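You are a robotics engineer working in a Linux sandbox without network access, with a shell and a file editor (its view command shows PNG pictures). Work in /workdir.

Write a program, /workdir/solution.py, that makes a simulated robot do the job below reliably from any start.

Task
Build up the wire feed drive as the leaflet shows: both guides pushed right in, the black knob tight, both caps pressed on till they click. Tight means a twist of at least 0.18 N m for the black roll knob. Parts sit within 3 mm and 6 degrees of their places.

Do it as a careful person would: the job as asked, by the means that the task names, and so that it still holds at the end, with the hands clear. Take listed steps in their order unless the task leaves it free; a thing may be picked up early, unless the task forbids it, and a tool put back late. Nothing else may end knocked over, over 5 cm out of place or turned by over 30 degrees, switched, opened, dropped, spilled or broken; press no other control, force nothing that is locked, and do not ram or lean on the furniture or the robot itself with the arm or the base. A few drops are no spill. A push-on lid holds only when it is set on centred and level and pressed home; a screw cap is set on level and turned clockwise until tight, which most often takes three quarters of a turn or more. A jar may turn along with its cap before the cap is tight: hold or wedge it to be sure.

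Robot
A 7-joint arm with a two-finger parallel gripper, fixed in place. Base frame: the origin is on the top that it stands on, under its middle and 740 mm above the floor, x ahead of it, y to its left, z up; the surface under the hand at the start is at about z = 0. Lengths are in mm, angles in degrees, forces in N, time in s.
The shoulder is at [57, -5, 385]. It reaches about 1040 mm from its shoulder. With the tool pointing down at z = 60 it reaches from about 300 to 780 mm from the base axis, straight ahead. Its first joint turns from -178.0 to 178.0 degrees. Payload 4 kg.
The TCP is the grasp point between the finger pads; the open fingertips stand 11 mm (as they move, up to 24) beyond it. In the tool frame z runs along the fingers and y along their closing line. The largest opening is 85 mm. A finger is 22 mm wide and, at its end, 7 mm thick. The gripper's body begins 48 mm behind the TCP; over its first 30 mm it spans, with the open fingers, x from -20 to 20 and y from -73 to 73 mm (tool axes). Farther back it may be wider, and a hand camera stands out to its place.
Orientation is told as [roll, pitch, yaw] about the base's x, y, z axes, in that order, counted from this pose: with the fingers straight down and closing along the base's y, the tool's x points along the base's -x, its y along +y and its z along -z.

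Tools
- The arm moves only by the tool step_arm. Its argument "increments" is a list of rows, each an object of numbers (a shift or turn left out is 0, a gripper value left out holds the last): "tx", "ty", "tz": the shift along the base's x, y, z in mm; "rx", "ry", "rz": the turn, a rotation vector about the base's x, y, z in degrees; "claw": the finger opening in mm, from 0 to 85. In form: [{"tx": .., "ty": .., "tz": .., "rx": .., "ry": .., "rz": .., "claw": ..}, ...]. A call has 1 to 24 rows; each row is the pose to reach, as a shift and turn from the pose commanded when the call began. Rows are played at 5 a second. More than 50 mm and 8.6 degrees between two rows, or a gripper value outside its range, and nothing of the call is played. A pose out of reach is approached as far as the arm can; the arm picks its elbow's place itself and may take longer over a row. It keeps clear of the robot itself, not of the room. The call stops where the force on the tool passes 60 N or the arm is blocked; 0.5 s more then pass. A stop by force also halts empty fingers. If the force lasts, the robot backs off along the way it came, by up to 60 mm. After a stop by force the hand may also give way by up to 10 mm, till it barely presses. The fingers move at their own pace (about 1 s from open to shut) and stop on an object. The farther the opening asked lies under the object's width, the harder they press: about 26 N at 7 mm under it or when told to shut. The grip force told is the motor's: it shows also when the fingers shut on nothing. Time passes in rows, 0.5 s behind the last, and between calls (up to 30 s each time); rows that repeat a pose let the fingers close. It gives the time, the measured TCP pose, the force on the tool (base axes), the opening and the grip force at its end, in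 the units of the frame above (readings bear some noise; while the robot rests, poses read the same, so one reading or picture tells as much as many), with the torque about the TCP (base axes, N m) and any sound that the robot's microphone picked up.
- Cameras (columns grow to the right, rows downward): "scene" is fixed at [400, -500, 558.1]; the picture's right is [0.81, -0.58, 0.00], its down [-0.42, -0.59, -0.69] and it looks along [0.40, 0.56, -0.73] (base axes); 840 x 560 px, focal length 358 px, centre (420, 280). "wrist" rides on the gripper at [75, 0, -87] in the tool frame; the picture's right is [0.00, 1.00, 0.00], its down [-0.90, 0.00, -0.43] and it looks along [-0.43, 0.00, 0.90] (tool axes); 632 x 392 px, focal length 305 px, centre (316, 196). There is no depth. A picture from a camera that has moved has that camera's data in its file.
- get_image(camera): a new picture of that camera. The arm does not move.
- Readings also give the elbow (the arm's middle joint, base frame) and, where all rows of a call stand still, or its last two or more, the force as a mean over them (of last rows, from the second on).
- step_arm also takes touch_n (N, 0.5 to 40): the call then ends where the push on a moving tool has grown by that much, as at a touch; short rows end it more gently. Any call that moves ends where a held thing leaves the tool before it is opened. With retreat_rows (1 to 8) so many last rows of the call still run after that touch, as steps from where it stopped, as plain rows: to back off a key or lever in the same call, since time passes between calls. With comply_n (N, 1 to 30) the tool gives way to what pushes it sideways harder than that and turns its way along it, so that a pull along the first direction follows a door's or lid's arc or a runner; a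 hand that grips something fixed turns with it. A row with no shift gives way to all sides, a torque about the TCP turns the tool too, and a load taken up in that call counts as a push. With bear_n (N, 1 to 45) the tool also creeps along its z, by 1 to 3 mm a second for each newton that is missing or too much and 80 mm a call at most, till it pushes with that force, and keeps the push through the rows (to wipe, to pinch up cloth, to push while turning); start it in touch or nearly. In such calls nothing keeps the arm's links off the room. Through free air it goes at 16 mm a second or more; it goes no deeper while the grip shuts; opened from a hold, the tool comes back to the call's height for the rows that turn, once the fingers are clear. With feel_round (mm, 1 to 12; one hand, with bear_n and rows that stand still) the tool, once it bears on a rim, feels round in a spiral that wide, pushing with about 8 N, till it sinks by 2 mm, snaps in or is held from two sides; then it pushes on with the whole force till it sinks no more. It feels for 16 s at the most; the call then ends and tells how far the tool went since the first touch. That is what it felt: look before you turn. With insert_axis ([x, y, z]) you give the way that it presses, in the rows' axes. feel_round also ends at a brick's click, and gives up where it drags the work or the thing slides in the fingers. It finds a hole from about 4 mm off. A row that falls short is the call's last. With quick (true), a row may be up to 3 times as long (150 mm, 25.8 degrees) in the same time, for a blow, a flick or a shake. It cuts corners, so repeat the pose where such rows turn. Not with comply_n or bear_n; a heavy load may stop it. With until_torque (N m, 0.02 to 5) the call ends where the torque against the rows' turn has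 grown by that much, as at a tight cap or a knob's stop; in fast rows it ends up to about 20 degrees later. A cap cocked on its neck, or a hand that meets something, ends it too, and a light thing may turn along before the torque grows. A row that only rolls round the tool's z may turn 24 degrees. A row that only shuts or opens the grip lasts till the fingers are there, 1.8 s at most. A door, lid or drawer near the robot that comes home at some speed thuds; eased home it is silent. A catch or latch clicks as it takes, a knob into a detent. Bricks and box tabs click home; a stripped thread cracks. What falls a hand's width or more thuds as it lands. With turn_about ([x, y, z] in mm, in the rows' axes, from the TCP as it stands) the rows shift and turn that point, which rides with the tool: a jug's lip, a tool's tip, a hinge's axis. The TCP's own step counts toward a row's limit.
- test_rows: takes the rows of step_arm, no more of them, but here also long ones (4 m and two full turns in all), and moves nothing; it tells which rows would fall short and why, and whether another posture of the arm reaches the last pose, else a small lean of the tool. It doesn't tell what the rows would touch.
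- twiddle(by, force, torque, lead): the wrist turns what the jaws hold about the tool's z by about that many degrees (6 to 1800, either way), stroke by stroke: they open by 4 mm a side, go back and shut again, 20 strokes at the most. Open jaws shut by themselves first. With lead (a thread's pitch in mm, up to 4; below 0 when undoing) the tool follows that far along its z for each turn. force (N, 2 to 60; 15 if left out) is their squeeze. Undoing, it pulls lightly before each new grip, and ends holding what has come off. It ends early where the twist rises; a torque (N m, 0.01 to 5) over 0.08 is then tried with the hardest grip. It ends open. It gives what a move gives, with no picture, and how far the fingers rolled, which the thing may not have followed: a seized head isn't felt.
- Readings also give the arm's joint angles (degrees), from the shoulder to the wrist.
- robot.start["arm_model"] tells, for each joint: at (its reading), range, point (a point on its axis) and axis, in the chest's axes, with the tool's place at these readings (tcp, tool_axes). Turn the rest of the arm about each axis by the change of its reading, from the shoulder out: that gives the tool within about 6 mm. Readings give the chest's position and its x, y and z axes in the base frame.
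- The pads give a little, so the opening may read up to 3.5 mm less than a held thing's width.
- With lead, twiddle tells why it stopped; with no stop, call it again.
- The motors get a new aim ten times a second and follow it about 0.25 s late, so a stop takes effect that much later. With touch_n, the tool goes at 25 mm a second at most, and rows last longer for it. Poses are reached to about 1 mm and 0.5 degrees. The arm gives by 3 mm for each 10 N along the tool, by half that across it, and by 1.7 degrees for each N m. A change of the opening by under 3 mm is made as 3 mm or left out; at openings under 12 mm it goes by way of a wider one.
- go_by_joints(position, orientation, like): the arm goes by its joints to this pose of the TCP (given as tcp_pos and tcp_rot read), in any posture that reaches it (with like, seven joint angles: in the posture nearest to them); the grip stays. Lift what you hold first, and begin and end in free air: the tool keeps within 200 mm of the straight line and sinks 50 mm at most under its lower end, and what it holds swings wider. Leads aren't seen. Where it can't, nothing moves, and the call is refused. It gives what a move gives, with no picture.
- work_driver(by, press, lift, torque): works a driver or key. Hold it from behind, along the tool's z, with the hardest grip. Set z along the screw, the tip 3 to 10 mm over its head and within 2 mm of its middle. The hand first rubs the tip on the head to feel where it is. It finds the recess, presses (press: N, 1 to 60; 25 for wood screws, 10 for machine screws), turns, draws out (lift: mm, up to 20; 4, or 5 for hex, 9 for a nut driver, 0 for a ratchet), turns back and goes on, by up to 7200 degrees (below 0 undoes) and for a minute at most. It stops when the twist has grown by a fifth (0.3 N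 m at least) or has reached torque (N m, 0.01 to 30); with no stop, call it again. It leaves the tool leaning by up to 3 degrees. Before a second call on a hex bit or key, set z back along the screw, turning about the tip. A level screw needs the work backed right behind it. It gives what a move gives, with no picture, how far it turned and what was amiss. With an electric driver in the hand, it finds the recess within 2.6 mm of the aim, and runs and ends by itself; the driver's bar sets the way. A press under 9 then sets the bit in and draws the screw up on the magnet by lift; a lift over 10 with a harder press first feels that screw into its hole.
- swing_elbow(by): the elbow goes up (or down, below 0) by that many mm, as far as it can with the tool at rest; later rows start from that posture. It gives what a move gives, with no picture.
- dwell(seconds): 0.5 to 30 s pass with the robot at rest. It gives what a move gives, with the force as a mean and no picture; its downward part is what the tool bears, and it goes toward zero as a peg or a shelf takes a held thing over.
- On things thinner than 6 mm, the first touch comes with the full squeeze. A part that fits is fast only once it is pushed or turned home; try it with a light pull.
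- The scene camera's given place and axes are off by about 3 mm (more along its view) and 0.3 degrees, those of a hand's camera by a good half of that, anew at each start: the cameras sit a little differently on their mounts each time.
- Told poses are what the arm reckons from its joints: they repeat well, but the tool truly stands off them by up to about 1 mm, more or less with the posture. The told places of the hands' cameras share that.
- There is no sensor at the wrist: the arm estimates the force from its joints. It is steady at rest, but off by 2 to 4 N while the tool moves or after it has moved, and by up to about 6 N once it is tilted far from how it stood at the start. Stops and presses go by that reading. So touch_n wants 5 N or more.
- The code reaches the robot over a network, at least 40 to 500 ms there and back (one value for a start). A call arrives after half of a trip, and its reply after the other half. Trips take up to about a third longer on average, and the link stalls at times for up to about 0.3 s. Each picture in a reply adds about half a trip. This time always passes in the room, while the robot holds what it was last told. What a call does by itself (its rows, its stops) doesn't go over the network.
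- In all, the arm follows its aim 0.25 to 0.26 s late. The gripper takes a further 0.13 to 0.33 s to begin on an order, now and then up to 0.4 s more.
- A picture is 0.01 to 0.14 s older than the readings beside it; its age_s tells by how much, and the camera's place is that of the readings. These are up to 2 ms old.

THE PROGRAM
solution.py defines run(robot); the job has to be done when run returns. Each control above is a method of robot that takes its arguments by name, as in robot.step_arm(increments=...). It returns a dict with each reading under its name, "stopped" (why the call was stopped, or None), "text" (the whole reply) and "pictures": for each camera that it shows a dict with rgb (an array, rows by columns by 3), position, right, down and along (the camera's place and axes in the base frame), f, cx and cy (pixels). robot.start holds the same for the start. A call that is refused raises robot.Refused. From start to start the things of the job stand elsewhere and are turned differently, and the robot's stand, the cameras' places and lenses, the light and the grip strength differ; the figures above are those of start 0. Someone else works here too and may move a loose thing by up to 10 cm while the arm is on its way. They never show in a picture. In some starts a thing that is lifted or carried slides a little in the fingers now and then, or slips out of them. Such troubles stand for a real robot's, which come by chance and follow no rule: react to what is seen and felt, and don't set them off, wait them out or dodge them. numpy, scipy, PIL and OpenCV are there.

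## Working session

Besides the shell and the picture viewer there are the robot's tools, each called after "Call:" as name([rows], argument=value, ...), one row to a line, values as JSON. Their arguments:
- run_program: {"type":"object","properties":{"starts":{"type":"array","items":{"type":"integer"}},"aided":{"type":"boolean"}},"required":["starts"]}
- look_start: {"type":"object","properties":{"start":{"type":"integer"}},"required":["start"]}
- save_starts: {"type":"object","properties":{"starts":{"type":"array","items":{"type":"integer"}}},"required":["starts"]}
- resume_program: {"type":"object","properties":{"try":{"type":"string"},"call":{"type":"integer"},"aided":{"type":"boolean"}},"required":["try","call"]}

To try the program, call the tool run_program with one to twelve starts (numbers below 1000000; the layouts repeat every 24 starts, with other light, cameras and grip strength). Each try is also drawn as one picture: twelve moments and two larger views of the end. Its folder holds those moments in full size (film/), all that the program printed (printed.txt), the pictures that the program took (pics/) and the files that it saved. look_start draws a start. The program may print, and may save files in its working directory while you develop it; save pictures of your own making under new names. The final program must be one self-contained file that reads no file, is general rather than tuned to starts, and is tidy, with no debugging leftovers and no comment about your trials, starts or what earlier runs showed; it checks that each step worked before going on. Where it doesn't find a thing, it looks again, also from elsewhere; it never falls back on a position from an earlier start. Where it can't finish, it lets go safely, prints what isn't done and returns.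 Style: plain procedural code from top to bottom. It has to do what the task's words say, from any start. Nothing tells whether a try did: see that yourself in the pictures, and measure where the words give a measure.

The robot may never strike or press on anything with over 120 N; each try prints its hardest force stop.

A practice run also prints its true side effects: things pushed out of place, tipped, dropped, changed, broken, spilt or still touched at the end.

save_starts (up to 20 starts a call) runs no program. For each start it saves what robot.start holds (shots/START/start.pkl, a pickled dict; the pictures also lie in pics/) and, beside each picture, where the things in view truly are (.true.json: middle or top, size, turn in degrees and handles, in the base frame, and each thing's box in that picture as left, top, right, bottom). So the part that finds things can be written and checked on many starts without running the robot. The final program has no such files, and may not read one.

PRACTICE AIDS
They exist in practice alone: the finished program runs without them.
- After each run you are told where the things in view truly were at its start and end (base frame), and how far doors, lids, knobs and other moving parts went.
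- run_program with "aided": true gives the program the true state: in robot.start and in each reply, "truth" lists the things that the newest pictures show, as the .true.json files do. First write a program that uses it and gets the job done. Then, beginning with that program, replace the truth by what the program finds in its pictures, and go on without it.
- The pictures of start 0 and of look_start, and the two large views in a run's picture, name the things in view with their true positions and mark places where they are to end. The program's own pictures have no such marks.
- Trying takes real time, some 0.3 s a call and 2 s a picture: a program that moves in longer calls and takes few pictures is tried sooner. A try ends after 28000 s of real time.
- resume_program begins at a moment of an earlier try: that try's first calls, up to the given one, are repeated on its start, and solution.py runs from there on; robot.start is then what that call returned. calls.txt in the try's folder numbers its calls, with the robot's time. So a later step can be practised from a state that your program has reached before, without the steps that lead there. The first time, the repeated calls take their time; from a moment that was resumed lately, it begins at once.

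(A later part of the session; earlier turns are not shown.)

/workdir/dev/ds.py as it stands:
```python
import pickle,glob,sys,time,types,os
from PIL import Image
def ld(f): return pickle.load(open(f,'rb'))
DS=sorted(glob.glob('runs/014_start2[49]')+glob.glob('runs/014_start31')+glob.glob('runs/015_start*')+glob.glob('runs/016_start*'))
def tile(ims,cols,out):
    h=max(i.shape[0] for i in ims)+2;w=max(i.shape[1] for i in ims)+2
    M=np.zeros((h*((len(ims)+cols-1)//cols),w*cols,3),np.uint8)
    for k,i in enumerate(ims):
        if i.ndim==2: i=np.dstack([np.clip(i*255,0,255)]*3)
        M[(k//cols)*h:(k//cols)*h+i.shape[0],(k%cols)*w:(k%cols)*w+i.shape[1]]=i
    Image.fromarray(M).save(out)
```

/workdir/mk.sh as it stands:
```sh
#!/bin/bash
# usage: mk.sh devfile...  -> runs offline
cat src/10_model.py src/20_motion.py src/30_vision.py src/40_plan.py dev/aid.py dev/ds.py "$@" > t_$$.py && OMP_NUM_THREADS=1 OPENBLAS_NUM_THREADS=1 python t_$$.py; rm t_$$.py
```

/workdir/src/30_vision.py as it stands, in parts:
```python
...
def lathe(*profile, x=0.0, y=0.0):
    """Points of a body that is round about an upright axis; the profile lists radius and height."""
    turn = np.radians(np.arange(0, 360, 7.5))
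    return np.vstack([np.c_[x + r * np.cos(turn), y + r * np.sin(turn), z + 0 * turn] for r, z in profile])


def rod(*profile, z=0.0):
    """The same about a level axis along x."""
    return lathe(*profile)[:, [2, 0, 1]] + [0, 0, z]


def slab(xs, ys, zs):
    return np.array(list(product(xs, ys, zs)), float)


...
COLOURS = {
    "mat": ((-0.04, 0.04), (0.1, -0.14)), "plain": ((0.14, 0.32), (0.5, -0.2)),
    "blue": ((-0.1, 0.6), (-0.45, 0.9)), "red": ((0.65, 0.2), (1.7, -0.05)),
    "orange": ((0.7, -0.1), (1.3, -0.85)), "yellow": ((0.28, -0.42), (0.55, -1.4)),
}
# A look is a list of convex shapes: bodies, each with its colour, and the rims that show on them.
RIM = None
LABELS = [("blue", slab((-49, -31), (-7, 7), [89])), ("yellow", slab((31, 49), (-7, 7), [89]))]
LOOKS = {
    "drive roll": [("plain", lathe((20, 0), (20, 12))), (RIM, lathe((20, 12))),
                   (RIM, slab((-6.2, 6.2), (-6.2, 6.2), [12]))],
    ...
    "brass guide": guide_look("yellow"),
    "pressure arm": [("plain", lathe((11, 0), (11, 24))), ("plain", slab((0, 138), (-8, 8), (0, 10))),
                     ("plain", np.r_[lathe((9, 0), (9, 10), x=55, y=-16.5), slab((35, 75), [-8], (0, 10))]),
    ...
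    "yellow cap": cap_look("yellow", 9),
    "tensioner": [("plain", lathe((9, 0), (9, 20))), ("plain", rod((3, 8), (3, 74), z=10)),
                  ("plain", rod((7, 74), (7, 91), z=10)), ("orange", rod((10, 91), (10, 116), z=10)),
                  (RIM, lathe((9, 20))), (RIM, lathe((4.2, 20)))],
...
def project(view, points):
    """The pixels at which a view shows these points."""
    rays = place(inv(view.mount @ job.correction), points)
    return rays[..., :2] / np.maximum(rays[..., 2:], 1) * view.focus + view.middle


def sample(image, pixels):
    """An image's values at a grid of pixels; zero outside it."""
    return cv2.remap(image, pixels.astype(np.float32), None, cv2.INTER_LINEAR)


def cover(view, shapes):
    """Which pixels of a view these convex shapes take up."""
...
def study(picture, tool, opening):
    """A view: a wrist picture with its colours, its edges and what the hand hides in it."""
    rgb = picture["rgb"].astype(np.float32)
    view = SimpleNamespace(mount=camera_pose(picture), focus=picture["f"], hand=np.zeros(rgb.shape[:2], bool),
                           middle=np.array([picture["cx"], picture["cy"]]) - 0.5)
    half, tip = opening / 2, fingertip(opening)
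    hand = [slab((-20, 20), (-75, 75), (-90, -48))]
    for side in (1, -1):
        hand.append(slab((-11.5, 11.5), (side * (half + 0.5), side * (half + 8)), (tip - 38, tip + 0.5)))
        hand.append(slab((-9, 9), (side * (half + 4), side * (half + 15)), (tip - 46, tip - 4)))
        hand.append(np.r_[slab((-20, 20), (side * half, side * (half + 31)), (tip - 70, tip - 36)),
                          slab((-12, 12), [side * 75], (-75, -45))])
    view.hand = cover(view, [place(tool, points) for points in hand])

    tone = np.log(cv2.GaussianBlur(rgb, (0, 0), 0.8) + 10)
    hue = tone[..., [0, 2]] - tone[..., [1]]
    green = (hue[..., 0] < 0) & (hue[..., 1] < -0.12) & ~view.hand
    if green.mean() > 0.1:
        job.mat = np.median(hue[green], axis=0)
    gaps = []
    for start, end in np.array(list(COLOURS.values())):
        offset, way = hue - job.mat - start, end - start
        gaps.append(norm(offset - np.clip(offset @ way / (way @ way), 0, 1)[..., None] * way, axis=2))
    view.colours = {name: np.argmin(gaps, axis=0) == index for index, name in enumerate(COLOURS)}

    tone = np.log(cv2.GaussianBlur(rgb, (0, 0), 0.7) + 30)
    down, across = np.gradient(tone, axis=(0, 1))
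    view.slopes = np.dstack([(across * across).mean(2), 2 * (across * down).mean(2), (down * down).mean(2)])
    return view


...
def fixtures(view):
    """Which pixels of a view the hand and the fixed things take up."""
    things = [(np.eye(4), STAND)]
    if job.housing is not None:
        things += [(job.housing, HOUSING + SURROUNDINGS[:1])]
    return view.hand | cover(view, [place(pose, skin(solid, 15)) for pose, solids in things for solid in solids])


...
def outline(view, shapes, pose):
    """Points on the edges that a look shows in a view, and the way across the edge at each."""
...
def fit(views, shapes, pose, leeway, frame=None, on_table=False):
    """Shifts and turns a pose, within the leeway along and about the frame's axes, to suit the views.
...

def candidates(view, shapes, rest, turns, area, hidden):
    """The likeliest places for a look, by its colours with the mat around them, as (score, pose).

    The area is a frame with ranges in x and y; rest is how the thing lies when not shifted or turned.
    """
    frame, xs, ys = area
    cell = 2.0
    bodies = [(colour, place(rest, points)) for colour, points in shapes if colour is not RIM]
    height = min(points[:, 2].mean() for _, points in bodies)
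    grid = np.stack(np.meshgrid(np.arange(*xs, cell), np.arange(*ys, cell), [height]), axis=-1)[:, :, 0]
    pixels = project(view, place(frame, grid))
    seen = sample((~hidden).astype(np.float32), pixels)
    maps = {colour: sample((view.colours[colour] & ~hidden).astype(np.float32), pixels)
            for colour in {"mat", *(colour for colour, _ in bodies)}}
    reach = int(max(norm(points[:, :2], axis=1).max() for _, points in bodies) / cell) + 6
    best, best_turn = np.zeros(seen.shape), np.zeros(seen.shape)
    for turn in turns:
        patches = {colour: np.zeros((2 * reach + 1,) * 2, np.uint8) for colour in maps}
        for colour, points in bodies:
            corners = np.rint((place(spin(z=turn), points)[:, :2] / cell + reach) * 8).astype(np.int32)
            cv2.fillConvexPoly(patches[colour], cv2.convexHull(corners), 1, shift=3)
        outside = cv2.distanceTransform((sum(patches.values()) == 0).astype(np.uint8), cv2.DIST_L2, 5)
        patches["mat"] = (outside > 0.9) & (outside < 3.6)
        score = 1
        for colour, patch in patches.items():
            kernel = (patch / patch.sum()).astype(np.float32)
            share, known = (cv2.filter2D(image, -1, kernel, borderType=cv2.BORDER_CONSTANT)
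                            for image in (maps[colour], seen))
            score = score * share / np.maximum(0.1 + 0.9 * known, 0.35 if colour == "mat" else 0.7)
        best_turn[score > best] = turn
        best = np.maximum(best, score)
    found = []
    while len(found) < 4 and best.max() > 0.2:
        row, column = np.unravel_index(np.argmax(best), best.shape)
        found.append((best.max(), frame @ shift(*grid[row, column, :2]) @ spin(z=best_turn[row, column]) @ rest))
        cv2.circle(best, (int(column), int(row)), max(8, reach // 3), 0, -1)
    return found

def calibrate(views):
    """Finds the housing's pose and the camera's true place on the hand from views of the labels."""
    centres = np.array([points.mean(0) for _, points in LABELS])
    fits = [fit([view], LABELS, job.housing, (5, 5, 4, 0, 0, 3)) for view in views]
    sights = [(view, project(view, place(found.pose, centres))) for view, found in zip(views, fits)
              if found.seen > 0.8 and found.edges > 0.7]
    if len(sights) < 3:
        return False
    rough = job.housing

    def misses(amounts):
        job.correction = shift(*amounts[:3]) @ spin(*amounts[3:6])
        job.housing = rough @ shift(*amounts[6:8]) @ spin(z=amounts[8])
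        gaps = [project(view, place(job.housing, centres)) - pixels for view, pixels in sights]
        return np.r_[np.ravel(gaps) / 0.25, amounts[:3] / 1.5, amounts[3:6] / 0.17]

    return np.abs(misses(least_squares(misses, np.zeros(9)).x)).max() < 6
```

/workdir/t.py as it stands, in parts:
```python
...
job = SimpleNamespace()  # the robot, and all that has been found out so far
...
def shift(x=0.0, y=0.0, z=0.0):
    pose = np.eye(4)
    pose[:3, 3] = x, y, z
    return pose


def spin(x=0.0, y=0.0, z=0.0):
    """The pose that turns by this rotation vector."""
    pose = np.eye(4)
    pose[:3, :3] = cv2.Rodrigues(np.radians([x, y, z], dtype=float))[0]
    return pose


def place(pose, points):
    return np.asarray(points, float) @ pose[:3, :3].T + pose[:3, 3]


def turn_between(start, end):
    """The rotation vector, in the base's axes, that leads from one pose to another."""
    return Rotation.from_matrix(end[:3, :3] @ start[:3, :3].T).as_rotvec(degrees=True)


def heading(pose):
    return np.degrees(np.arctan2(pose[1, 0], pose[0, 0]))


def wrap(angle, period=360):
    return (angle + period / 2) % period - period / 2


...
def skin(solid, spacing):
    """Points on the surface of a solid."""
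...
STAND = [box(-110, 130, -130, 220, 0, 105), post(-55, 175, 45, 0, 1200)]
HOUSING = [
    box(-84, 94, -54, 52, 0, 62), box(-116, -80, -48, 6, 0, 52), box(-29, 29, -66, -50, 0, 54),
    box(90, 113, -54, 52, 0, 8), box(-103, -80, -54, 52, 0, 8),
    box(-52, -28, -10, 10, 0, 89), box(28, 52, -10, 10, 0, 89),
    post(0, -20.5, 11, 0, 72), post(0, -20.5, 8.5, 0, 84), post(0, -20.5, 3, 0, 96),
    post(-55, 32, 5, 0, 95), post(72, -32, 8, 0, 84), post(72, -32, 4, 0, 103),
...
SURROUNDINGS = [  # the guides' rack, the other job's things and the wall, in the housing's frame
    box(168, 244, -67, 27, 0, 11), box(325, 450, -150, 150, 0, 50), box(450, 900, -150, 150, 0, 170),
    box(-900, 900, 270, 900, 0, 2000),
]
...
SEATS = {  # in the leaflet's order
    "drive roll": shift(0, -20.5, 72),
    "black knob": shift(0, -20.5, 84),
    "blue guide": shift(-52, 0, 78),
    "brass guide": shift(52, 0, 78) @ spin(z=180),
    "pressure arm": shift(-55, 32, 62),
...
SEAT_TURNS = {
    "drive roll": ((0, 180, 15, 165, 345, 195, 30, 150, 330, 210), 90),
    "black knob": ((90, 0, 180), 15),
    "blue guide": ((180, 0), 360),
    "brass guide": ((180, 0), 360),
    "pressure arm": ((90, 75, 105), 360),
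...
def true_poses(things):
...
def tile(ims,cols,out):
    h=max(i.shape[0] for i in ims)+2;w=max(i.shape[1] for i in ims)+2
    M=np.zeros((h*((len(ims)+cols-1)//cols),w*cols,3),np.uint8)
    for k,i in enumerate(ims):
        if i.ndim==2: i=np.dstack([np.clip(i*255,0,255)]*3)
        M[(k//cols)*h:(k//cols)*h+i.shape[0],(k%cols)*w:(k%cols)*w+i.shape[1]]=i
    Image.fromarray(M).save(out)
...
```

View /workdir/v/a.png

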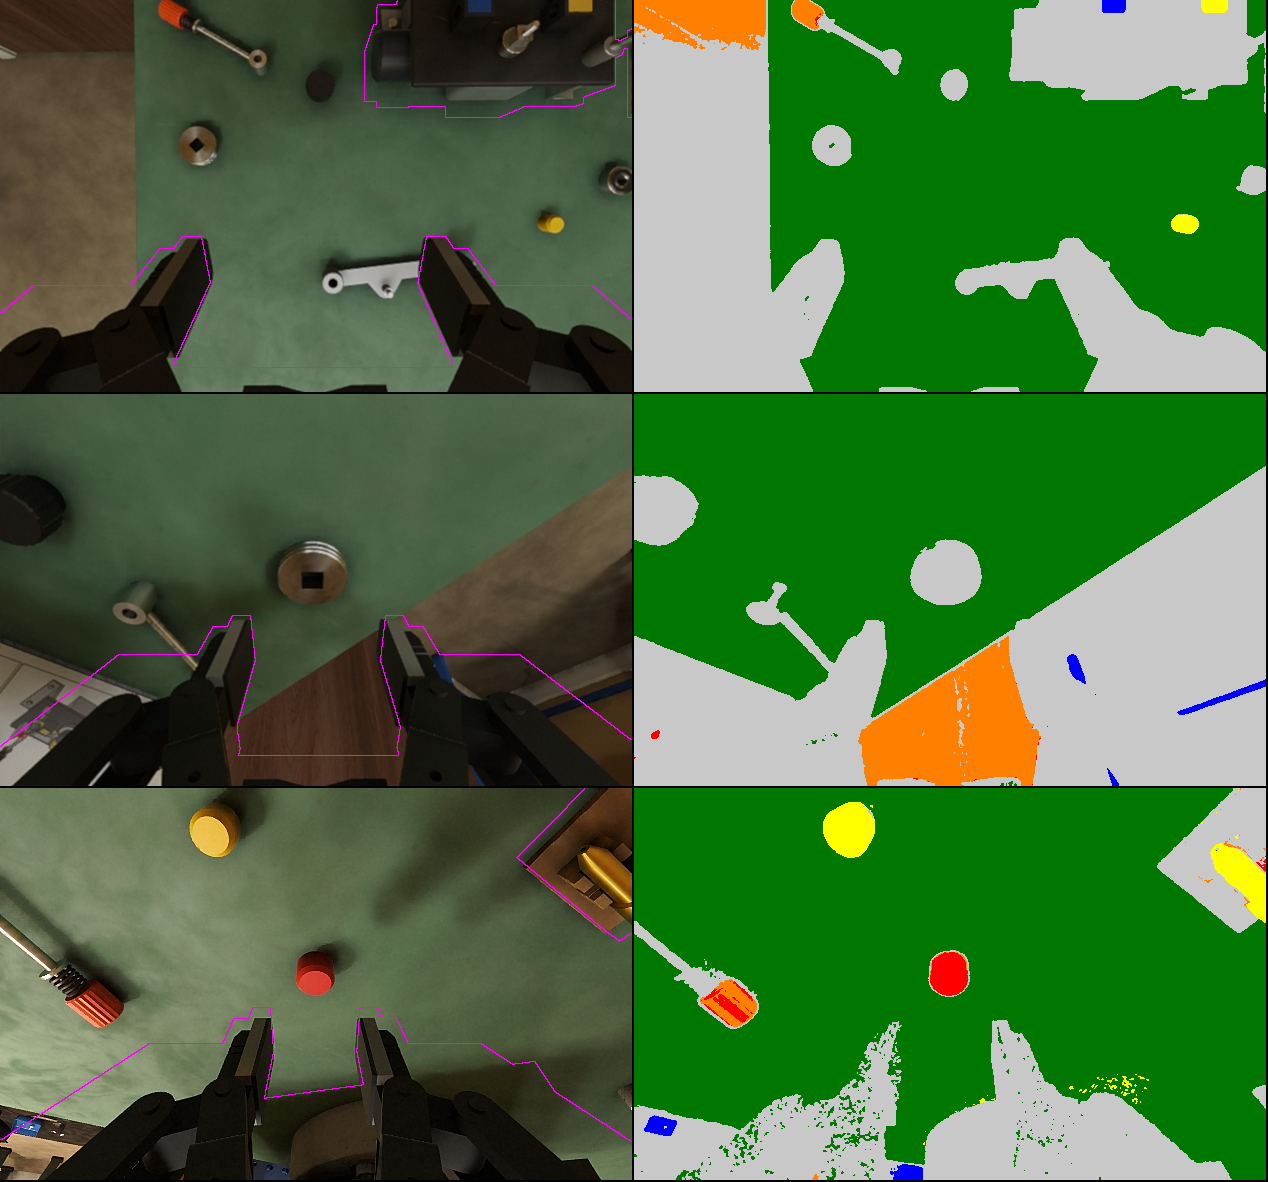

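View /workdir/v/b.png

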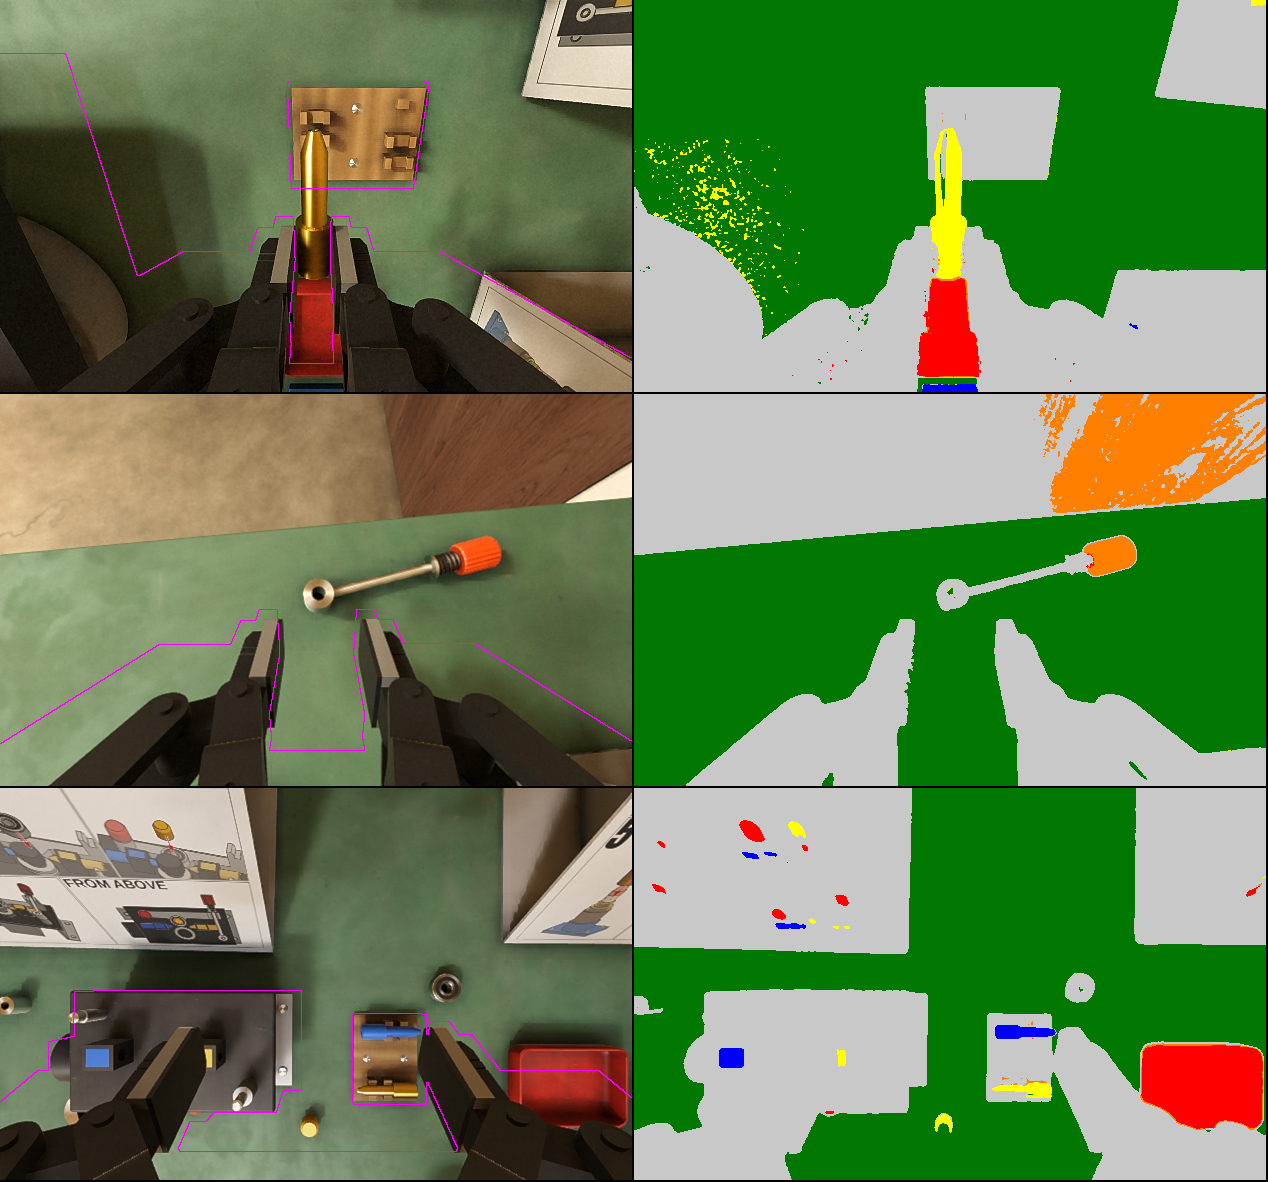

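```bash
cd /workdir && python - <<'EOF'
import re
s=open('src/30_vision.py').read()
s=s.replace('''    "mat": ((-0.04, 0.04), (0.1, -0.14)), "plain": ((0.14, 0.32), (0.5, -0.2)),
    "blue": ((-0.1, 0.6), (-0.45, 0.9)), "red": ((0.65, 0.2), (1.7, -0.05)),
    "orange": ((0.7, -0.1), (1.3, -0.85)), "yellow": ((0.28, -0.42), (0.55, -1.4)),
''','''    "mat": ((-0.04, 0.04), (0.1, -0.16)), "yellow": ((0.22, -0.28), (0.55, -1.4)),
    "plain": ((0.14, 0.32), (0.5, -0.2)), "blue": ((-0.1, 0.6), (-0.45, 0.9)), "red": ((0.68, 0.05), (1.5, -0.3)),
''')
s=s.replace('("orange", rod','("red", rod')
s=s.replace('''        job.mat = np.median(hue[green], axis=0)
    gaps = []
    for start, end in np.array(list(COLOURS.values())):
        offset, way = hue - job.mat - start, end - start
        gaps.append(norm(offset - np.clip(offset @ way / (way @ way), 0, 1)[..., None] * way, axis=2))
''','''        job.mat = np.median(tone[green], axis=0)
    tone -= job.mat
    gaps = []
    for start, end in np.array(list(COLOURS.values())):
        offset, way = tone[..., [0, 2]] - tone[..., [1]] - start, end - start
        gaps.append(norm(offset - np.clip(offset @ way / (way @ way), 0, 1)[..., None] * way, axis=2))
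    gaps[0] += 0.5 * np.maximum(tone[..., 1] - 0.2, 0)  # shaded mat and pale yellow differ only in brightness
    gaps[1] += 0.3 * np.clip(-tone[..., 1], 0, 1)
''')
s=s.replace("hand = [slab((-20, 20), (-75, 75), (-90, -48))]","hand = [slab((-20, 20), (-75, 75), (-90, -52))]")
s=s.replace("""slab((-20, 20), (side * half, side * (half + 31)), (tip - 70, tip - 36)),
                          slab((-12, 12), [side * 75], (-75, -45))])""","""slab((-15, 15), (side * half, side * (half + 29)), (tip - 70, tip - 44)),
                          slab((-12, 12), [side * 70], (-75, -50))])""")
s=s.replace('''    things = [(np.eye(4), STAND)]
    if job.housing is not None:
        things += [(job.housing, HOUSING + SURROUNDINGS[:1])]
    return view.hand | cover(view, [place(pose, skin(solid, 15)) for pose, solids in things for solid in solids])
''','''    return view.hand | cover(view, [place(job.housing, skin(solid, 15)) for solid in HOUSING + SURROUNDINGS[:1]])
''')
s=s.replace('''LOOKS = {
''','''PLATE = [("plain", slab((-82, 92), (-52, 50), [62]))]
LOOKS = {
''',1)
open('src/30_vision.py','w').write(s)
EOF
cat >> dev/ds.py <<'EOF'
def view_of(s):
    v=study(s['pic'],s['tool'],s['opening']); v.rgb=s['pic']['rgb']; return v
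def draw(v,shapes,pose,zoom=4,half=60,col=(255,0,255),at=None):
    spots,_=outline(v,shapes,pose); px=project(v,place(pose,spots)); c=(px.min(0)+px.max(0))/2 if at is None else project(v,at)
    M=np.array([[zoom,0,(half-c[0])*zoom],[0,zoom,(half-c[1])*zoom]],float)
    im=cv2.warpAffine(v.rgb,M,(int(2*half*zoom),int(2*half*zoom)),flags=cv2.INTER_CUBIC)
    for p in px@M[:,:2].T+M[:,2]: cv2.circle(im,tuple(np.rint(p).astype(int).tolist()),0 if zoom<3 else 1,col,-1)
    return im
def reset():
    job.correction=np.eye(4); job.mat=np.array([4.8,4.97,4.65]); job.housing=None; job.parts={}
EOF
cat > dev/t4.py <<'EOF'
out={}
for d in DS:
    reset(); Ht=ld(d+'/cal0.pkl')['housing'] if os.path.exists(d+'/cal0.pkl') else ld(d+'/cal1.pkl')['housing']
    for f in sorted(glob.glob(d+'/sweep*.pkl')):
        v=view_of(ld(f)); t=time.time()
        c=candidates(v,LABELS,np.eye(4),range(0,360,5),(np.eye(4),(-100,900),(-700,700)),v.hand)
        print(f,'%.1fs'%(time.time()-t),[(round(float(s),2),(inv(Ht)@P)[:2,3].round().tolist()) for s,P in c])
    job.housing=Ht
    vs=[view_of(ld(f)) for f in sorted(glob.glob(d+'/cal?.pkl'))]
    t=time.time()
    print([ (round(g.seen,2),round(g.edges,2),round(g.colour,2)) for g in [fit([v],LABELS,Ht,(5,5,4,0,0,3)) for v in vs]])
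    ok=calibrate(vs); E=inv(Ht)@job.housing
    print('  cal',ok,'%.1fs'%(time.time()-t),job.correction[:3,3].round(2),turn_between(np.eye(4),job.correction).round(2),E[:2,3].round(2),round(heading(E),2))
    out[d]=(job.correction,job.housing)
pickle.dump(out,open('v/cal.pkl','wb'))
EOF
python - <<'EOF'
s=open('/workdir/src/30_vision.py').read()
s=s.replace('def candidates(view, shapes, rest, turns, area, hidden):','def candidates(view, shapes, rest, turns, area, hidden, ground="mat"):')
s=s.replace('{"mat", *(colour','{ground, *(colour').replace('patches["mat"] = (outside','patches[ground] = (outside').replace('0.35 if colour == "mat"','0.35 if colour == ground')
open('/workdir/src/30_vision.py','w').write(s)
EOF
sed -i 's/(-700,700)),v.hand)/(-700,700)),v.hand,"plain")/' dev/t4.py; ./mk.sh dev/t4.py 2>&1 | sed 's/np.float64//g'
```

```text
runs/014_start24/sweep-10.pkl 7.7s []
runs/014_start24/sweep-45.pkl 7.8s [(0.85, [1.0, 1.0])]
[((1.0), (0.94), (0.99)), ((1.0), (0.93), (0.99)), ((1.0), (0.92), (1.0)), ((1.0), (0.86), (1.0))]
  cal True 0.7s [-1.3  -0.27  0.99] [-0.02  0.14  0.09] [-0.73  0.53] 0.04
runs/014_start29/sweep-10.pkl 7.7s [(0.26, [460.0, -38.0])]
runs/014_start29/sweep25.pkl 7.9s [(0.8, [3.0, -3.0])]
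[((1.0), (0.91), (1.0)), ((1.0), (0.91), (0.99)), ((1.0), (0.86), (1.0)), ((1.0), (0.86), (1.0))]
  cal True 0.7s [ 0.81 -0.79  2.45] [-0.1   0.16  0.06] [ 0.52 -1.74] 0.06
runs/014_start31/sweep-10.pkl 7.9s [(0.82, [2.0, -2.0])]
runs/014_start31/sweep-45.pkl 7.7s [(0.25, [566.0, -51.0])]
[((1.0), (0.88), (0.99)), ((1.0), (0.89), (1.0)), ((1.0), (0.9), (0.99)), ((1.0), (0.86), (0.99))]
  cal True 0.7s [-2.01 -0.82  0.02] [ 0.09 -0.03  0.  ] [-0.01 -0.91] -0.14
runs/015_start25/sweep-10.pkl 7.7s []
runs/015_start25/sweep-45.pkl 7.7s [(0.83, [5.0, 1.0])]
[((1.0), (0.82), (0.97)), ((1.0), (0.85), (0.95)), ((1.0), (0.82), (0.99)), ((1.0), (0.79), (0.99))]
  cal True 0.7s [ 0.28  0.81 -1.28] [0.05 0.06 0.02] [3.02 0.92] 0.21
runs/015_start26/sweep25.pkl 7.8s [(0.28, [495.0, 265.0])]
runs/015_start26/sweep60.pkl 7.9s [(0.88, [5.0, -1.0]), (0.27, [483.0, -49.0]), (0.27, [459.0, -55.0]), (0.24, [501.0, -65.0])]
[((1.0), (0.94), (1.0)), ((1.0), (0.93), (0.98)), ((1.0), (0.91), (0.99)), ((1.0), (0.91), (1.0))]
  cal True 0.7s [ 0.15 -0.09 -1.32] [0.09 0.19 0.09] [1.77 0.27] 0.11
runs/015_start27/sweep-10.pkl 7.7s [(0.76, [-1.0, 1.0])]
runs/015_start27/sweep-45.pkl 7.6s [(0.31, [571.0, -39.0]), (0.21, [333.0, 221.0])]
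[((1.0), (0.94), (1.0)), ((1.0), (0.94), (0.97)), ((1.0), (0.94), (1.0)), ((1.0), (0.91), (1.0))]
  cal True 0.6s [ 0.34 -1.66  0.14] [0.05 0.07 0.02] [1.18 0.4 ] 0.07
runs/015_start30/sweep25.pkl 7.8s [(0.82, [-1.0, 4.0]), (0.26, [484.0, -71.0]), (0.26, [464.0, -57.0]), (0.24, [36.0, 40.0])]
runs/015_start30/sweep60.pkl 7.8s [(0.76, [-1.0, 1.0])]
[((1.0), (0.93), (1.0)), ((1.0), (0.94), (0.97)), ((1.0), (0.91), (1.0)), ((1.0), (0.93), (0.99))]
  cal True 0.7s [-1.24 -1.52 -1.8 ] [0.14 0.07 0.05] [-0.67  0.79] -0.12
runs/015_start32/sweep25.pkl 7.8s [(0.24, [485.0, 241.0]), (0.23, [499.0, -33.0]), (0.22, [509.0, -15.0])]
runs/015_start32/sweep60.pkl 7.9s [(0.89, [5.0, -1.0]), (0.28, [483.0, -39.0]), (0.26, [501.0, -61.0]), (0.24, [455.0, -51.0])]
[((1.0), (0.89), (1.0)), ((1.0), (0.89), (0.99)), ((1.0), (0.83), (1.0)), ((1.0), (0.84), (1.0))]
  cal True 0.7s [ 0.21 -0.04 -0.14] [0.24 0.1  0.06] [2.13 0.03] -0.08
runs/015_start34/sweep25.pkl 7.9s [(0.29, [497.0, -63.0]), (0.26, [429.0, 247.0])]
runs/015_start34/sweep60.pkl 7.8s [(0.82, [-1.0, 1.0]), (0.29, [497.0, -41.0]), (0.28, [465.0, -45.0]), (0.28, [497.0, -63.0])]
[((1.0), (0.9), (1.0)), ((1.0), (0.89), (1.0)), ((1.0), (0.91), (1.0)), ((1.0), (0.86), (1.0))]
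  cal True 0.7s [-2.53 -0.24  2.64] [0.03 0.02 0.04] [ 2.26 -0.38] -0.15
runs/015_start37/sweep25.pkl 7.5s [(0.27, [489.0, 263.0]), (0.27, [499.0, -27.0])]
runs/015_start37/sweep60.pkl 7.5s [(0.92, [1.0, -3.0]), (0.29, [495.0, -71.0]), (0.26, [453.0, -61.0]), (0.24, [477.0, -57.0])]
[((1.0), (0.93), (1.0)), ((1.0), (0.92), (0.99)), ((1.0), (0.87), (1.0)), ((1.0), (0.91), (1.0))]
  cal True 0.6s [1.52 0.71 2.92] [ 0.04 -0.03 -0.03] [-0.55 -0.12] -0.11
runs/015_start38/sweep-10.pkl 7.6s [(0.74, [-2.0, 0.0])]
runs/015_start38/sweep-45.pkl 7.6s [(0.79, [-0.0, 2.0])]
[((1.0), (0.96), (0.99)), ((1.0), (0.95), (0.98)), ((1.0), (0.95), (0.98)), ((1.0), (0.95), (0.99))]
  cal True 0.6s [ 0.3  -2.33 -0.75] [0.09 0.16 0.06] [1.76 0.56] 0.06
```

```bash
cd /workdir && python - <<'EOF'
s=open('src/30_vision.py').read()
a=s.index('def candidates('); b=s.index('def calibrate(')
s=s[:a]+'''def candidates(view, shapes, rest, turns, area, hidden, ground="mat"):
    """The likeliest places for a look, by its colours and the ground's around them, as (score, pose).

    The area is a frame with ranges in x and y; rest is how the thing lies when not shifted or turned.
    """
    frame, xs, ys = area
    cell = 2.0
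    rest = shift(*-place(rest, shapes[0][1].mean(0))[:2]) @ rest
    bodies = [(colour, place(rest, points)) for colour, points in shapes if colour is not RIM]
    reach = int(max(norm(points[:, :2], axis=1).max() for _, points in bodies) / cell) + 6
    patches = {colour: np.zeros((2 * reach + 1,) * 2, np.uint8) for colour in (ground, *dict(bodies))}
    for colour, points in bodies:
        corners = np.rint((points[:, :2] / cell + reach) * 8).astype(np.int32)
        cv2.fillConvexPoly(patches[colour], cv2.convexHull(corners), 1, shift=3)
    outside = cv2.distanceTransform((sum(patches.values()) == 0).astype(np.uint8), cv2.DIST_L2, 5)
    patches[ground] = (outside > 0.9) & (outside < 3.6)

    ticks = [np.arange(low - reach * cell, high + reach * cell, cell) for low, high in (xs, ys)]
    grid = np.stack(np.meshgrid(*ticks, [min(points[:, 2].mean() for _, points in bodies)]), axis=-1)[:, :, 0]
    pixels = project(view, place(frame, grid))
    seen = sample((~hidden).astype(np.float32), pixels)
    maps = {colour: sample((view.colours[colour] & ~hidden).astype(np.float32), pixels) for colour in patches}
    likely = (cv2.blur(maps[bodies[0][0]], (5, 5)) > 0.3) & (cv2.blur(maps[ground], (25, 25)) > 0.03)
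    cells = np.flatnonzero(np.pad(likely[reach:-reach, reach:-reach], reach))
    scores = np.ones((len(turns), len(cells)))
    for colour, patch in patches.items():
        spots = np.random.default_rng(0).permutation(np.argwhere(patch)[:, [1, 0, 0]] - reach)[:80]
        for score, turn in zip(scores, turns):
            probes = cells[:, None] + np.rint(place(spin(z=turn), spots)).astype(int) @ [1, seen.shape[1], 0]
            known = 0.1 + 0.9 * seen.take(probes).mean(1)
            score *= maps[colour].take(probes).mean(1) / np.maximum(known, 0.35 if colour == ground else 0.7)
    places, found = grid.reshape(-1, 3)[cells, :2], []
    while len(found) < 4 and scores.max(initial=0) > 0.2:
        turn, index = np.unravel_index(np.argmax(scores), scores.shape)
        found.append((scores.max(), frame @ shift(*places[index]) @ spin(z=turns[turn]) @ rest))
        scores[np.ix_(np.abs(wrap(np.array(turns) - turns[turn])) < 45, norm(places - places[index], axis=1) < 20)] = 0
    return found


'''+s[b:]
s=s.replace('''    "pressure arm": [("plain", lathe((11, 0), (11, 24))), ("plain", slab((0, 138), (-8, 8), (0, 10))),''','''    "pressure arm": [("plain", slab((0, 138), (-8, 8), (0, 10))), ("plain", lathe((11, 0), (11, 24))),''')
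s=s.replace('''    "tensioner": [("plain", lathe((9, 0), (9, 20))), ("plain", rod((3, 8), (3, 74), z=10)),
                  ("plain", rod((7, 74), (7, 91), z=10)), ("red", rod((10, 91), (10, 116), z=10)),''','''    "tensioner": [("red", rod((10, 91), (10, 116), z=10)), ("plain", rod((7, 74), (7, 91), z=10)),
                  ("plain", rod((3, 8), (3, 74), z=10)), ("plain", lathe((9, 0), (9, 20))),''')
open('src/30_vision.py','w').write(s)
EOF
cat > dev/t5.py <<'EOF'
CAL=ld('v/cal.pkl')
ims=[]
for n in SEATS:
  k=list(SEATS).index(n)
  for d in DS:
    f=d+'/hover%d.pkl'%k
    if not os.path.exists(f): ims.append(np.zeros((10,10,3),np.uint8)); continue
    reset(); job.correction,job.housing=CAL[d]; s=ld(f); v=view_of(s); P=true_poses(s['truth']).get(n)
    if P is None: ims.append(np.zeros((10,10,3),np.uint8)); continue
    rnd=SEAT_TURNS[n][1]==15
    t=time.time(); g=fit([v],LOOKS[n],P@shift(2,-2)@spin(z=3),(6,6,0,0,0,0 if rnd else 8),on_table='guide' not in n)
    E=inv(P)@g.pose
    print(f'{n:16s}{d[-2:]} %.2fs'%(time.time()-t),'seen %.2f edges %.2f col %.2f'%(g.seen,g.edges,g.colour),E[:2,3].round(1),round(heading(E),1))
    big=n in('pressure arm','tensioner','blue guide','brass guide')
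    ims.append(draw(v,LOOKS[n],g.pose,*((1,150) if n in('pressure arm','tensioner') else (2,75) if big else (3.3,45))))
N=len(DS)
tile([ims[i*N+j] for i in range(9) for j in range(6)][:30],6,'v/a.png'); tile([ims[i*N+j] for i in range(9) for j in range(6)][30:],6,'v/b.png')
EOF
./mk.sh dev/t5.py
```

```text
drive roll      24 0.19s seen 1.00 edges 0.68 col 0.90 [ 1.8 -1.2] 2.3
drive roll      29 0.20s seen 1.00 edges 0.78 col 0.94 [1.6 0.6] 2.4
drive roll      31 0.17s seen 1.00 edges 0.65 col 0.94 [-0.2  2.5] 2.6
drive roll      25 0.18s seen 1.00 edges 0.50 col 0.94 [-2.2  0.7] 2.8
drive roll      26 0.18s seen 1.00 edges 0.71 col 0.86 [1.2 0.4] 2.2
drive roll      27 0.18s seen 1.00 edges 0.70 col 0.88 [-0.4 -0.8] 2.7
drive roll      30 0.18s seen 1.00 edges 0.57 col 0.90 [-1.3  0.7] 2.1
drive roll      32 0.18s seen 1.00 edges 0.60 col 0.87 [-0.6  0.4] 2.2
drive roll      34 0.18s seen 1.00 edges 0.62 col 0.89 [-1.6 -0.3] 2.6
drive roll      37 0.18s seen 0.89 edges 0.63 col 0.90 [ 0.3 -1.3] 2.2
drive roll      38 0.16s seen 0.96 edges 0.90 col 1.00 [-0.   0.6] 1.1
black knob      24 0.11s seen 1.00 edges 0.68 col 0.79 [ 1.5 -2.5] 3.0
black knob      29 0.11s seen 1.00 edges 0.61 col 0.84 [-0.2 -2.6] 3.0
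black knob      31 0.02s seen 0.08 edges 0.62 col 1.00 [ 0.7 -1.5] 3.0
black knob      25 0.11s seen 1.00 edges 0.49 col 0.86 [-0.6 -1.4] 3.0
black knob      26 0.11s seen 1.00 edges 0.69 col 0.78 [1. 1.] 3.0
black knob      27 0.11s seen 1.00 edges 0.63 col 0.83 [-0.5 -0.4] 3.0
black knob      30 0.11s seen 1.00 edges 0.65 col 0.86 [-1.2  0.6] 3.0
black knob      32 0.11s seen 1.00 edges 0.57 col 0.80 [ 1.1 -1.4] 3.0
black knob      34 0.11s seen 1.00 edges 0.63 col 0.79 [-0.7 -1.7] 3.0
black knob      37 0.11s seen 1.00 edges 0.60 col 0.82 [-0.9  1.3] 3.0
black knob      38 0.11s seen 1.00 edges 0.68 col 0.90 [ 0.2 -0.6] 3.0
blue guide      24 0.10s seen 1.00 edges 0.76 col 0.87 [-1.3  0.7] 0.4
blue guide      29 0.11s seen 1.00 edges 0.72 col 0.89 [-0.5 -1.3] 0.2
blue guide      31 0.09s seen 1.00 edges 0.70 col 0.89 [-0.4 -0.8] 0.3
blue guide      25 0.10s seen 1.00 edges 0.66 col 0.88 [ 2. -0.] 0.2
blue guide      26 0.10s seen 1.00 edges 0.76 col 0.89 [1.2 0.4] 0.4
blue guide      27 0.10s seen 1.00 edges 0.75 col 0.89 [0.9 0.1] 0.3
blue guide      30 0.10s seen 1.00 edges 0.77 col 0.87 [-0.6  1.2] 0.1
blue guide      32 0.10s seen 1.00 edges 0.71 col 0.90 [ 1.6 -0.1] 0.3
blue guide      34 0.10s seen 1.00 edges 0.70 col 0.90 [ 1.6 -0.9] 0.3
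blue guide      37 0.10s seen 1.00 edges 0.76 col 0.89 [-0.8 -0. ] 0.1
blue guide      38 0.10s seen 1.00 edges 0.83 col 0.90 [1.4 0.5] 0.3
brass guide     24 0.10s seen 1.00 edges 0.63 col 0.76 [ 1.8 -1.1] 0.6
brass guide     29 0.10s seen 1.00 edges 0.64 col 0.68 [0.6 1.9] 0.9
brass guide     31 0.10s seen 1.00 edges 0.56 col 0.75 [1.6 0.5] 0.9
brass guide     25 0.10s seen 1.00 edges 0.58 col 0.75 [-1.7 -0.5] 1.2
brass guide     26 0.10s seen 1.00 edges 0.66 col 0.78 [-0.3 -0.5] 0.9
brass guide     27 0.11s seen 1.00 edges 0.65 col 0.76 [-0.2 -0.4] 0.6
brass guide     30 0.10s seen 1.00 edges 0.65 col 0.76 [ 2.  -1.4] 0.5
brass guide     32 0.10s seen 1.00 edges 0.58 col 0.77 [-0.9  0. ] 0.8
brass guide     34 0.10s seen 1.00 edges 0.61 col 0.71 [-1.   0.2] 0.6
brass guide     37 0.11s seen 1.00 edges 0.62 col 0.76 [1.1 0.1] 0.5
brass guide     38 0.09s seen 1.00 edges 0.66 col 0.77 [ 0.1 -0.7] 0.7
pressure arm    24 0.18s seen 0.50 edges 0.68 col 0.98 [-0.3  0.8] 1.2
pressure arm    29 0.33s seen 1.00 edges 0.64 col 0.95 [-0.4 -1.7] 0.0
pressure arm    31 0.24s seen 0.72 edges 0.75 col 0.99 [-0.9 -0.3] -0.2
pressure arm    25 0.31s seen 1.00 edges 0.58 col 0.96 [ 1.6 -0.2] 1.2
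pressure arm    26 0.28s seen 0.90 edges 0.73 col 0.96 [2.3 1.1] -0.1
pressure arm    27 0.30s seen 0.83 edges 0.81 col 0.99 [1.1 0.4] 0.1
pressure arm    30 0.31s seen 0.92 edges 0.74 col 0.98 [0.4 1.6] -0.2
pressure arm    32 0.31s seen 1.00 edges 0.63 col 0.79 [ 0.5 -1.9] 0.1
pressure arm    34 0.33s seen 1.00 edges 0.67 col 0.96 [ 2.5 -0.5] 0.2
pressure arm    37 0.36s seen 1.00 edges 0.58 col 0.76 [1.  1.1] 0.3
pressure arm    38 0.30s seen 1.00 edges 0.72 col 0.82 [-0.2  0.5] 0.6
red cap         24 0.08s seen 1.00 edges 0.77 col 0.97 [-2.4 -0.1] 3.0
red cap         29 0.07s seen 1.00 edges 0.66 col 0.98 [0.4 1.1] 3.0
red cap         31 0.08s seen 1.00 edges 0.72 col 0.99 [ 1.5 -1.1] 3.0
red cap         25 0.08s seen 1.00 edges 0.68 col 0.99 [1.6 0.4] 3.0
red cap         26 0.08s seen 1.00 edges 0.77 col 0.97 [ 0.6 -0.7] 3.0
red cap         27 0.08s seen 1.00 edges 0.75 col 0.97 [-0.4 -0.1] 3.0
red cap         30 0.08s seen 1.00 edges 0.77 col 0.98 [-1.6 -0.9] 3.0
red cap         32 0.05s seen 0.59 edges 0.54 col 1.00 [0.3 1.4] 3.0
red cap         34 0.09s seen 1.00 edges 0.71 col 0.98 [-0.4 -0.7] 3.0
red cap         37 0.04s seen 0.48 edges 0.60 col 0.99 [-1.6 -0.6] 3.0
red cap         38 0.07s seen 1.00 edges 0.84 col 0.96 [-1.1 -0.8] 3.0
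pressure roller 24 0.18s seen 1.00 edges 0.81 col 0.80 [-0.4  1.3] 3.0
pressure roller 29 0.19s seen 1.00 edges 0.75 col 0.85 [ 1.5 -1.8] 3.0
pressure roller 31 0.19s seen 1.00 edges 0.75 col 0.93 [-1.5 -2.3] 3.0
pressure roller 25 0.19s seen 1.00 edges 0.75 col 0.89 [-0.8  2.2] 3.0
pressure roller 26 0.19s seen 1.00 edges 0.78 col 0.86 [0.4 1.1] 3.0
pressure roller 27 0.19s seen 1.00 edges 0.82 col 0.84 [ 0.7 -0.2] 3.0
pressure roller 30 0.19s seen 1.00 edges 0.83 col 0.89 [-0.7  2.7] 3.0
pressure roller 32 0.19s seen 1.00 edges 0.76 col 0.92 [0.4 0.6] 3.0
pressure roller 34 0.19s seen 1.00 edges 0.80 col 0.87 [ 0.8 -0.6] 3.0
pressure roller 37 0.21s seen 1.00 edges 0.79 col 0.83 [-0.9 -0.9] 3.0
pressure roller 38 0.20s seen 1.00 edges 0.89 col 0.89 [-0.4 -0.9] 3.0
yellow cap      24 0.07s seen 1.00 edges 0.80 col 0.94 [1.  1.3] 3.0
yellow cap      29 0.07s seen 1.00 edges 0.79 col 1.00 [-1.5  0.4] 3.0
yellow cap      31 0.07s seen 1.00 edges 0.73 col 0.99 [2.1 1.9] 3.0
yellow cap      25 0.06s seen 1.00 edges 0.73 col 1.00 [-1.6 -0.3] 3.0
yellow cap      26 0.06s seen 0.93 edges 0.87 col 0.79 [ 2.1 -0.4] 3.0
yellow cap      27 0.07s seen 1.00 edges 0.79 col 0.98 [-0.2  0.2] 3.0
yellow cap      30 0.07s seen 1.00 edges 0.84 col 1.00 [ 1.2 -1. ] 3.0
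yellow cap      32 0.07s seen 1.00 edges 0.75 col 0.99 [1.6 0.3] 3.0
yellow cap      34 0.07s seen 1.00 edges 0.75 col 0.99 [0.7 1. ] 3.0
yellow cap      37 0.07s seen 1.00 edges 0.80 col 0.94 [-0.2 -1.1] 3.0
yellow cap      38 0.07s seen 1.00 edges 0.82 col 1.00 [ 0.3 -1.1] 3.0
tensioner       24 0.24s seen 1.00 edges 0.68 col 0.76 [ 2. -1.] 0.3
tensioner       29 0.23s seen 1.00 edges 0.66 col 0.79 [-1.3 -1.4] 0.3
tensioner       31 0.23s seen 0.98 edges 0.59 col 0.87 [-2.4  0.3] 0.2
tensioner       25 0.26s seen 1.00 edges 0.63 col 0.91 [-0.8 -2.9] 0.7
tensioner       26 0.24s seen 1.00 edges 0.65 col 0.71 [0.9 0.6] 0.0
tensioner       27 0.23s seen 1.00 edges 0.64 col 0.73 [-0.   0.7] -0.4
tensioner       30 0.23s seen 1.00 edges 0.62 col 0.74 [-1.3  1.2] -0.4
tensioner       32 0.23s seen 1.00 edges 0.61 col 0.78 [-0.5  0.7] -0.5
tensioner       34 0.23s seen 1.00 edges 0.56 col 0.83 [-0.5 -0.8] 0.1
tensioner       37 0.23s seen 1.00 edges 0.75 col 0.70 [ 1.3 -1. ] 0.4
tensioner       38 0.22s seen 1.00 edges 0.67 col 0.76 [-0.2  0.6] 0.1
```

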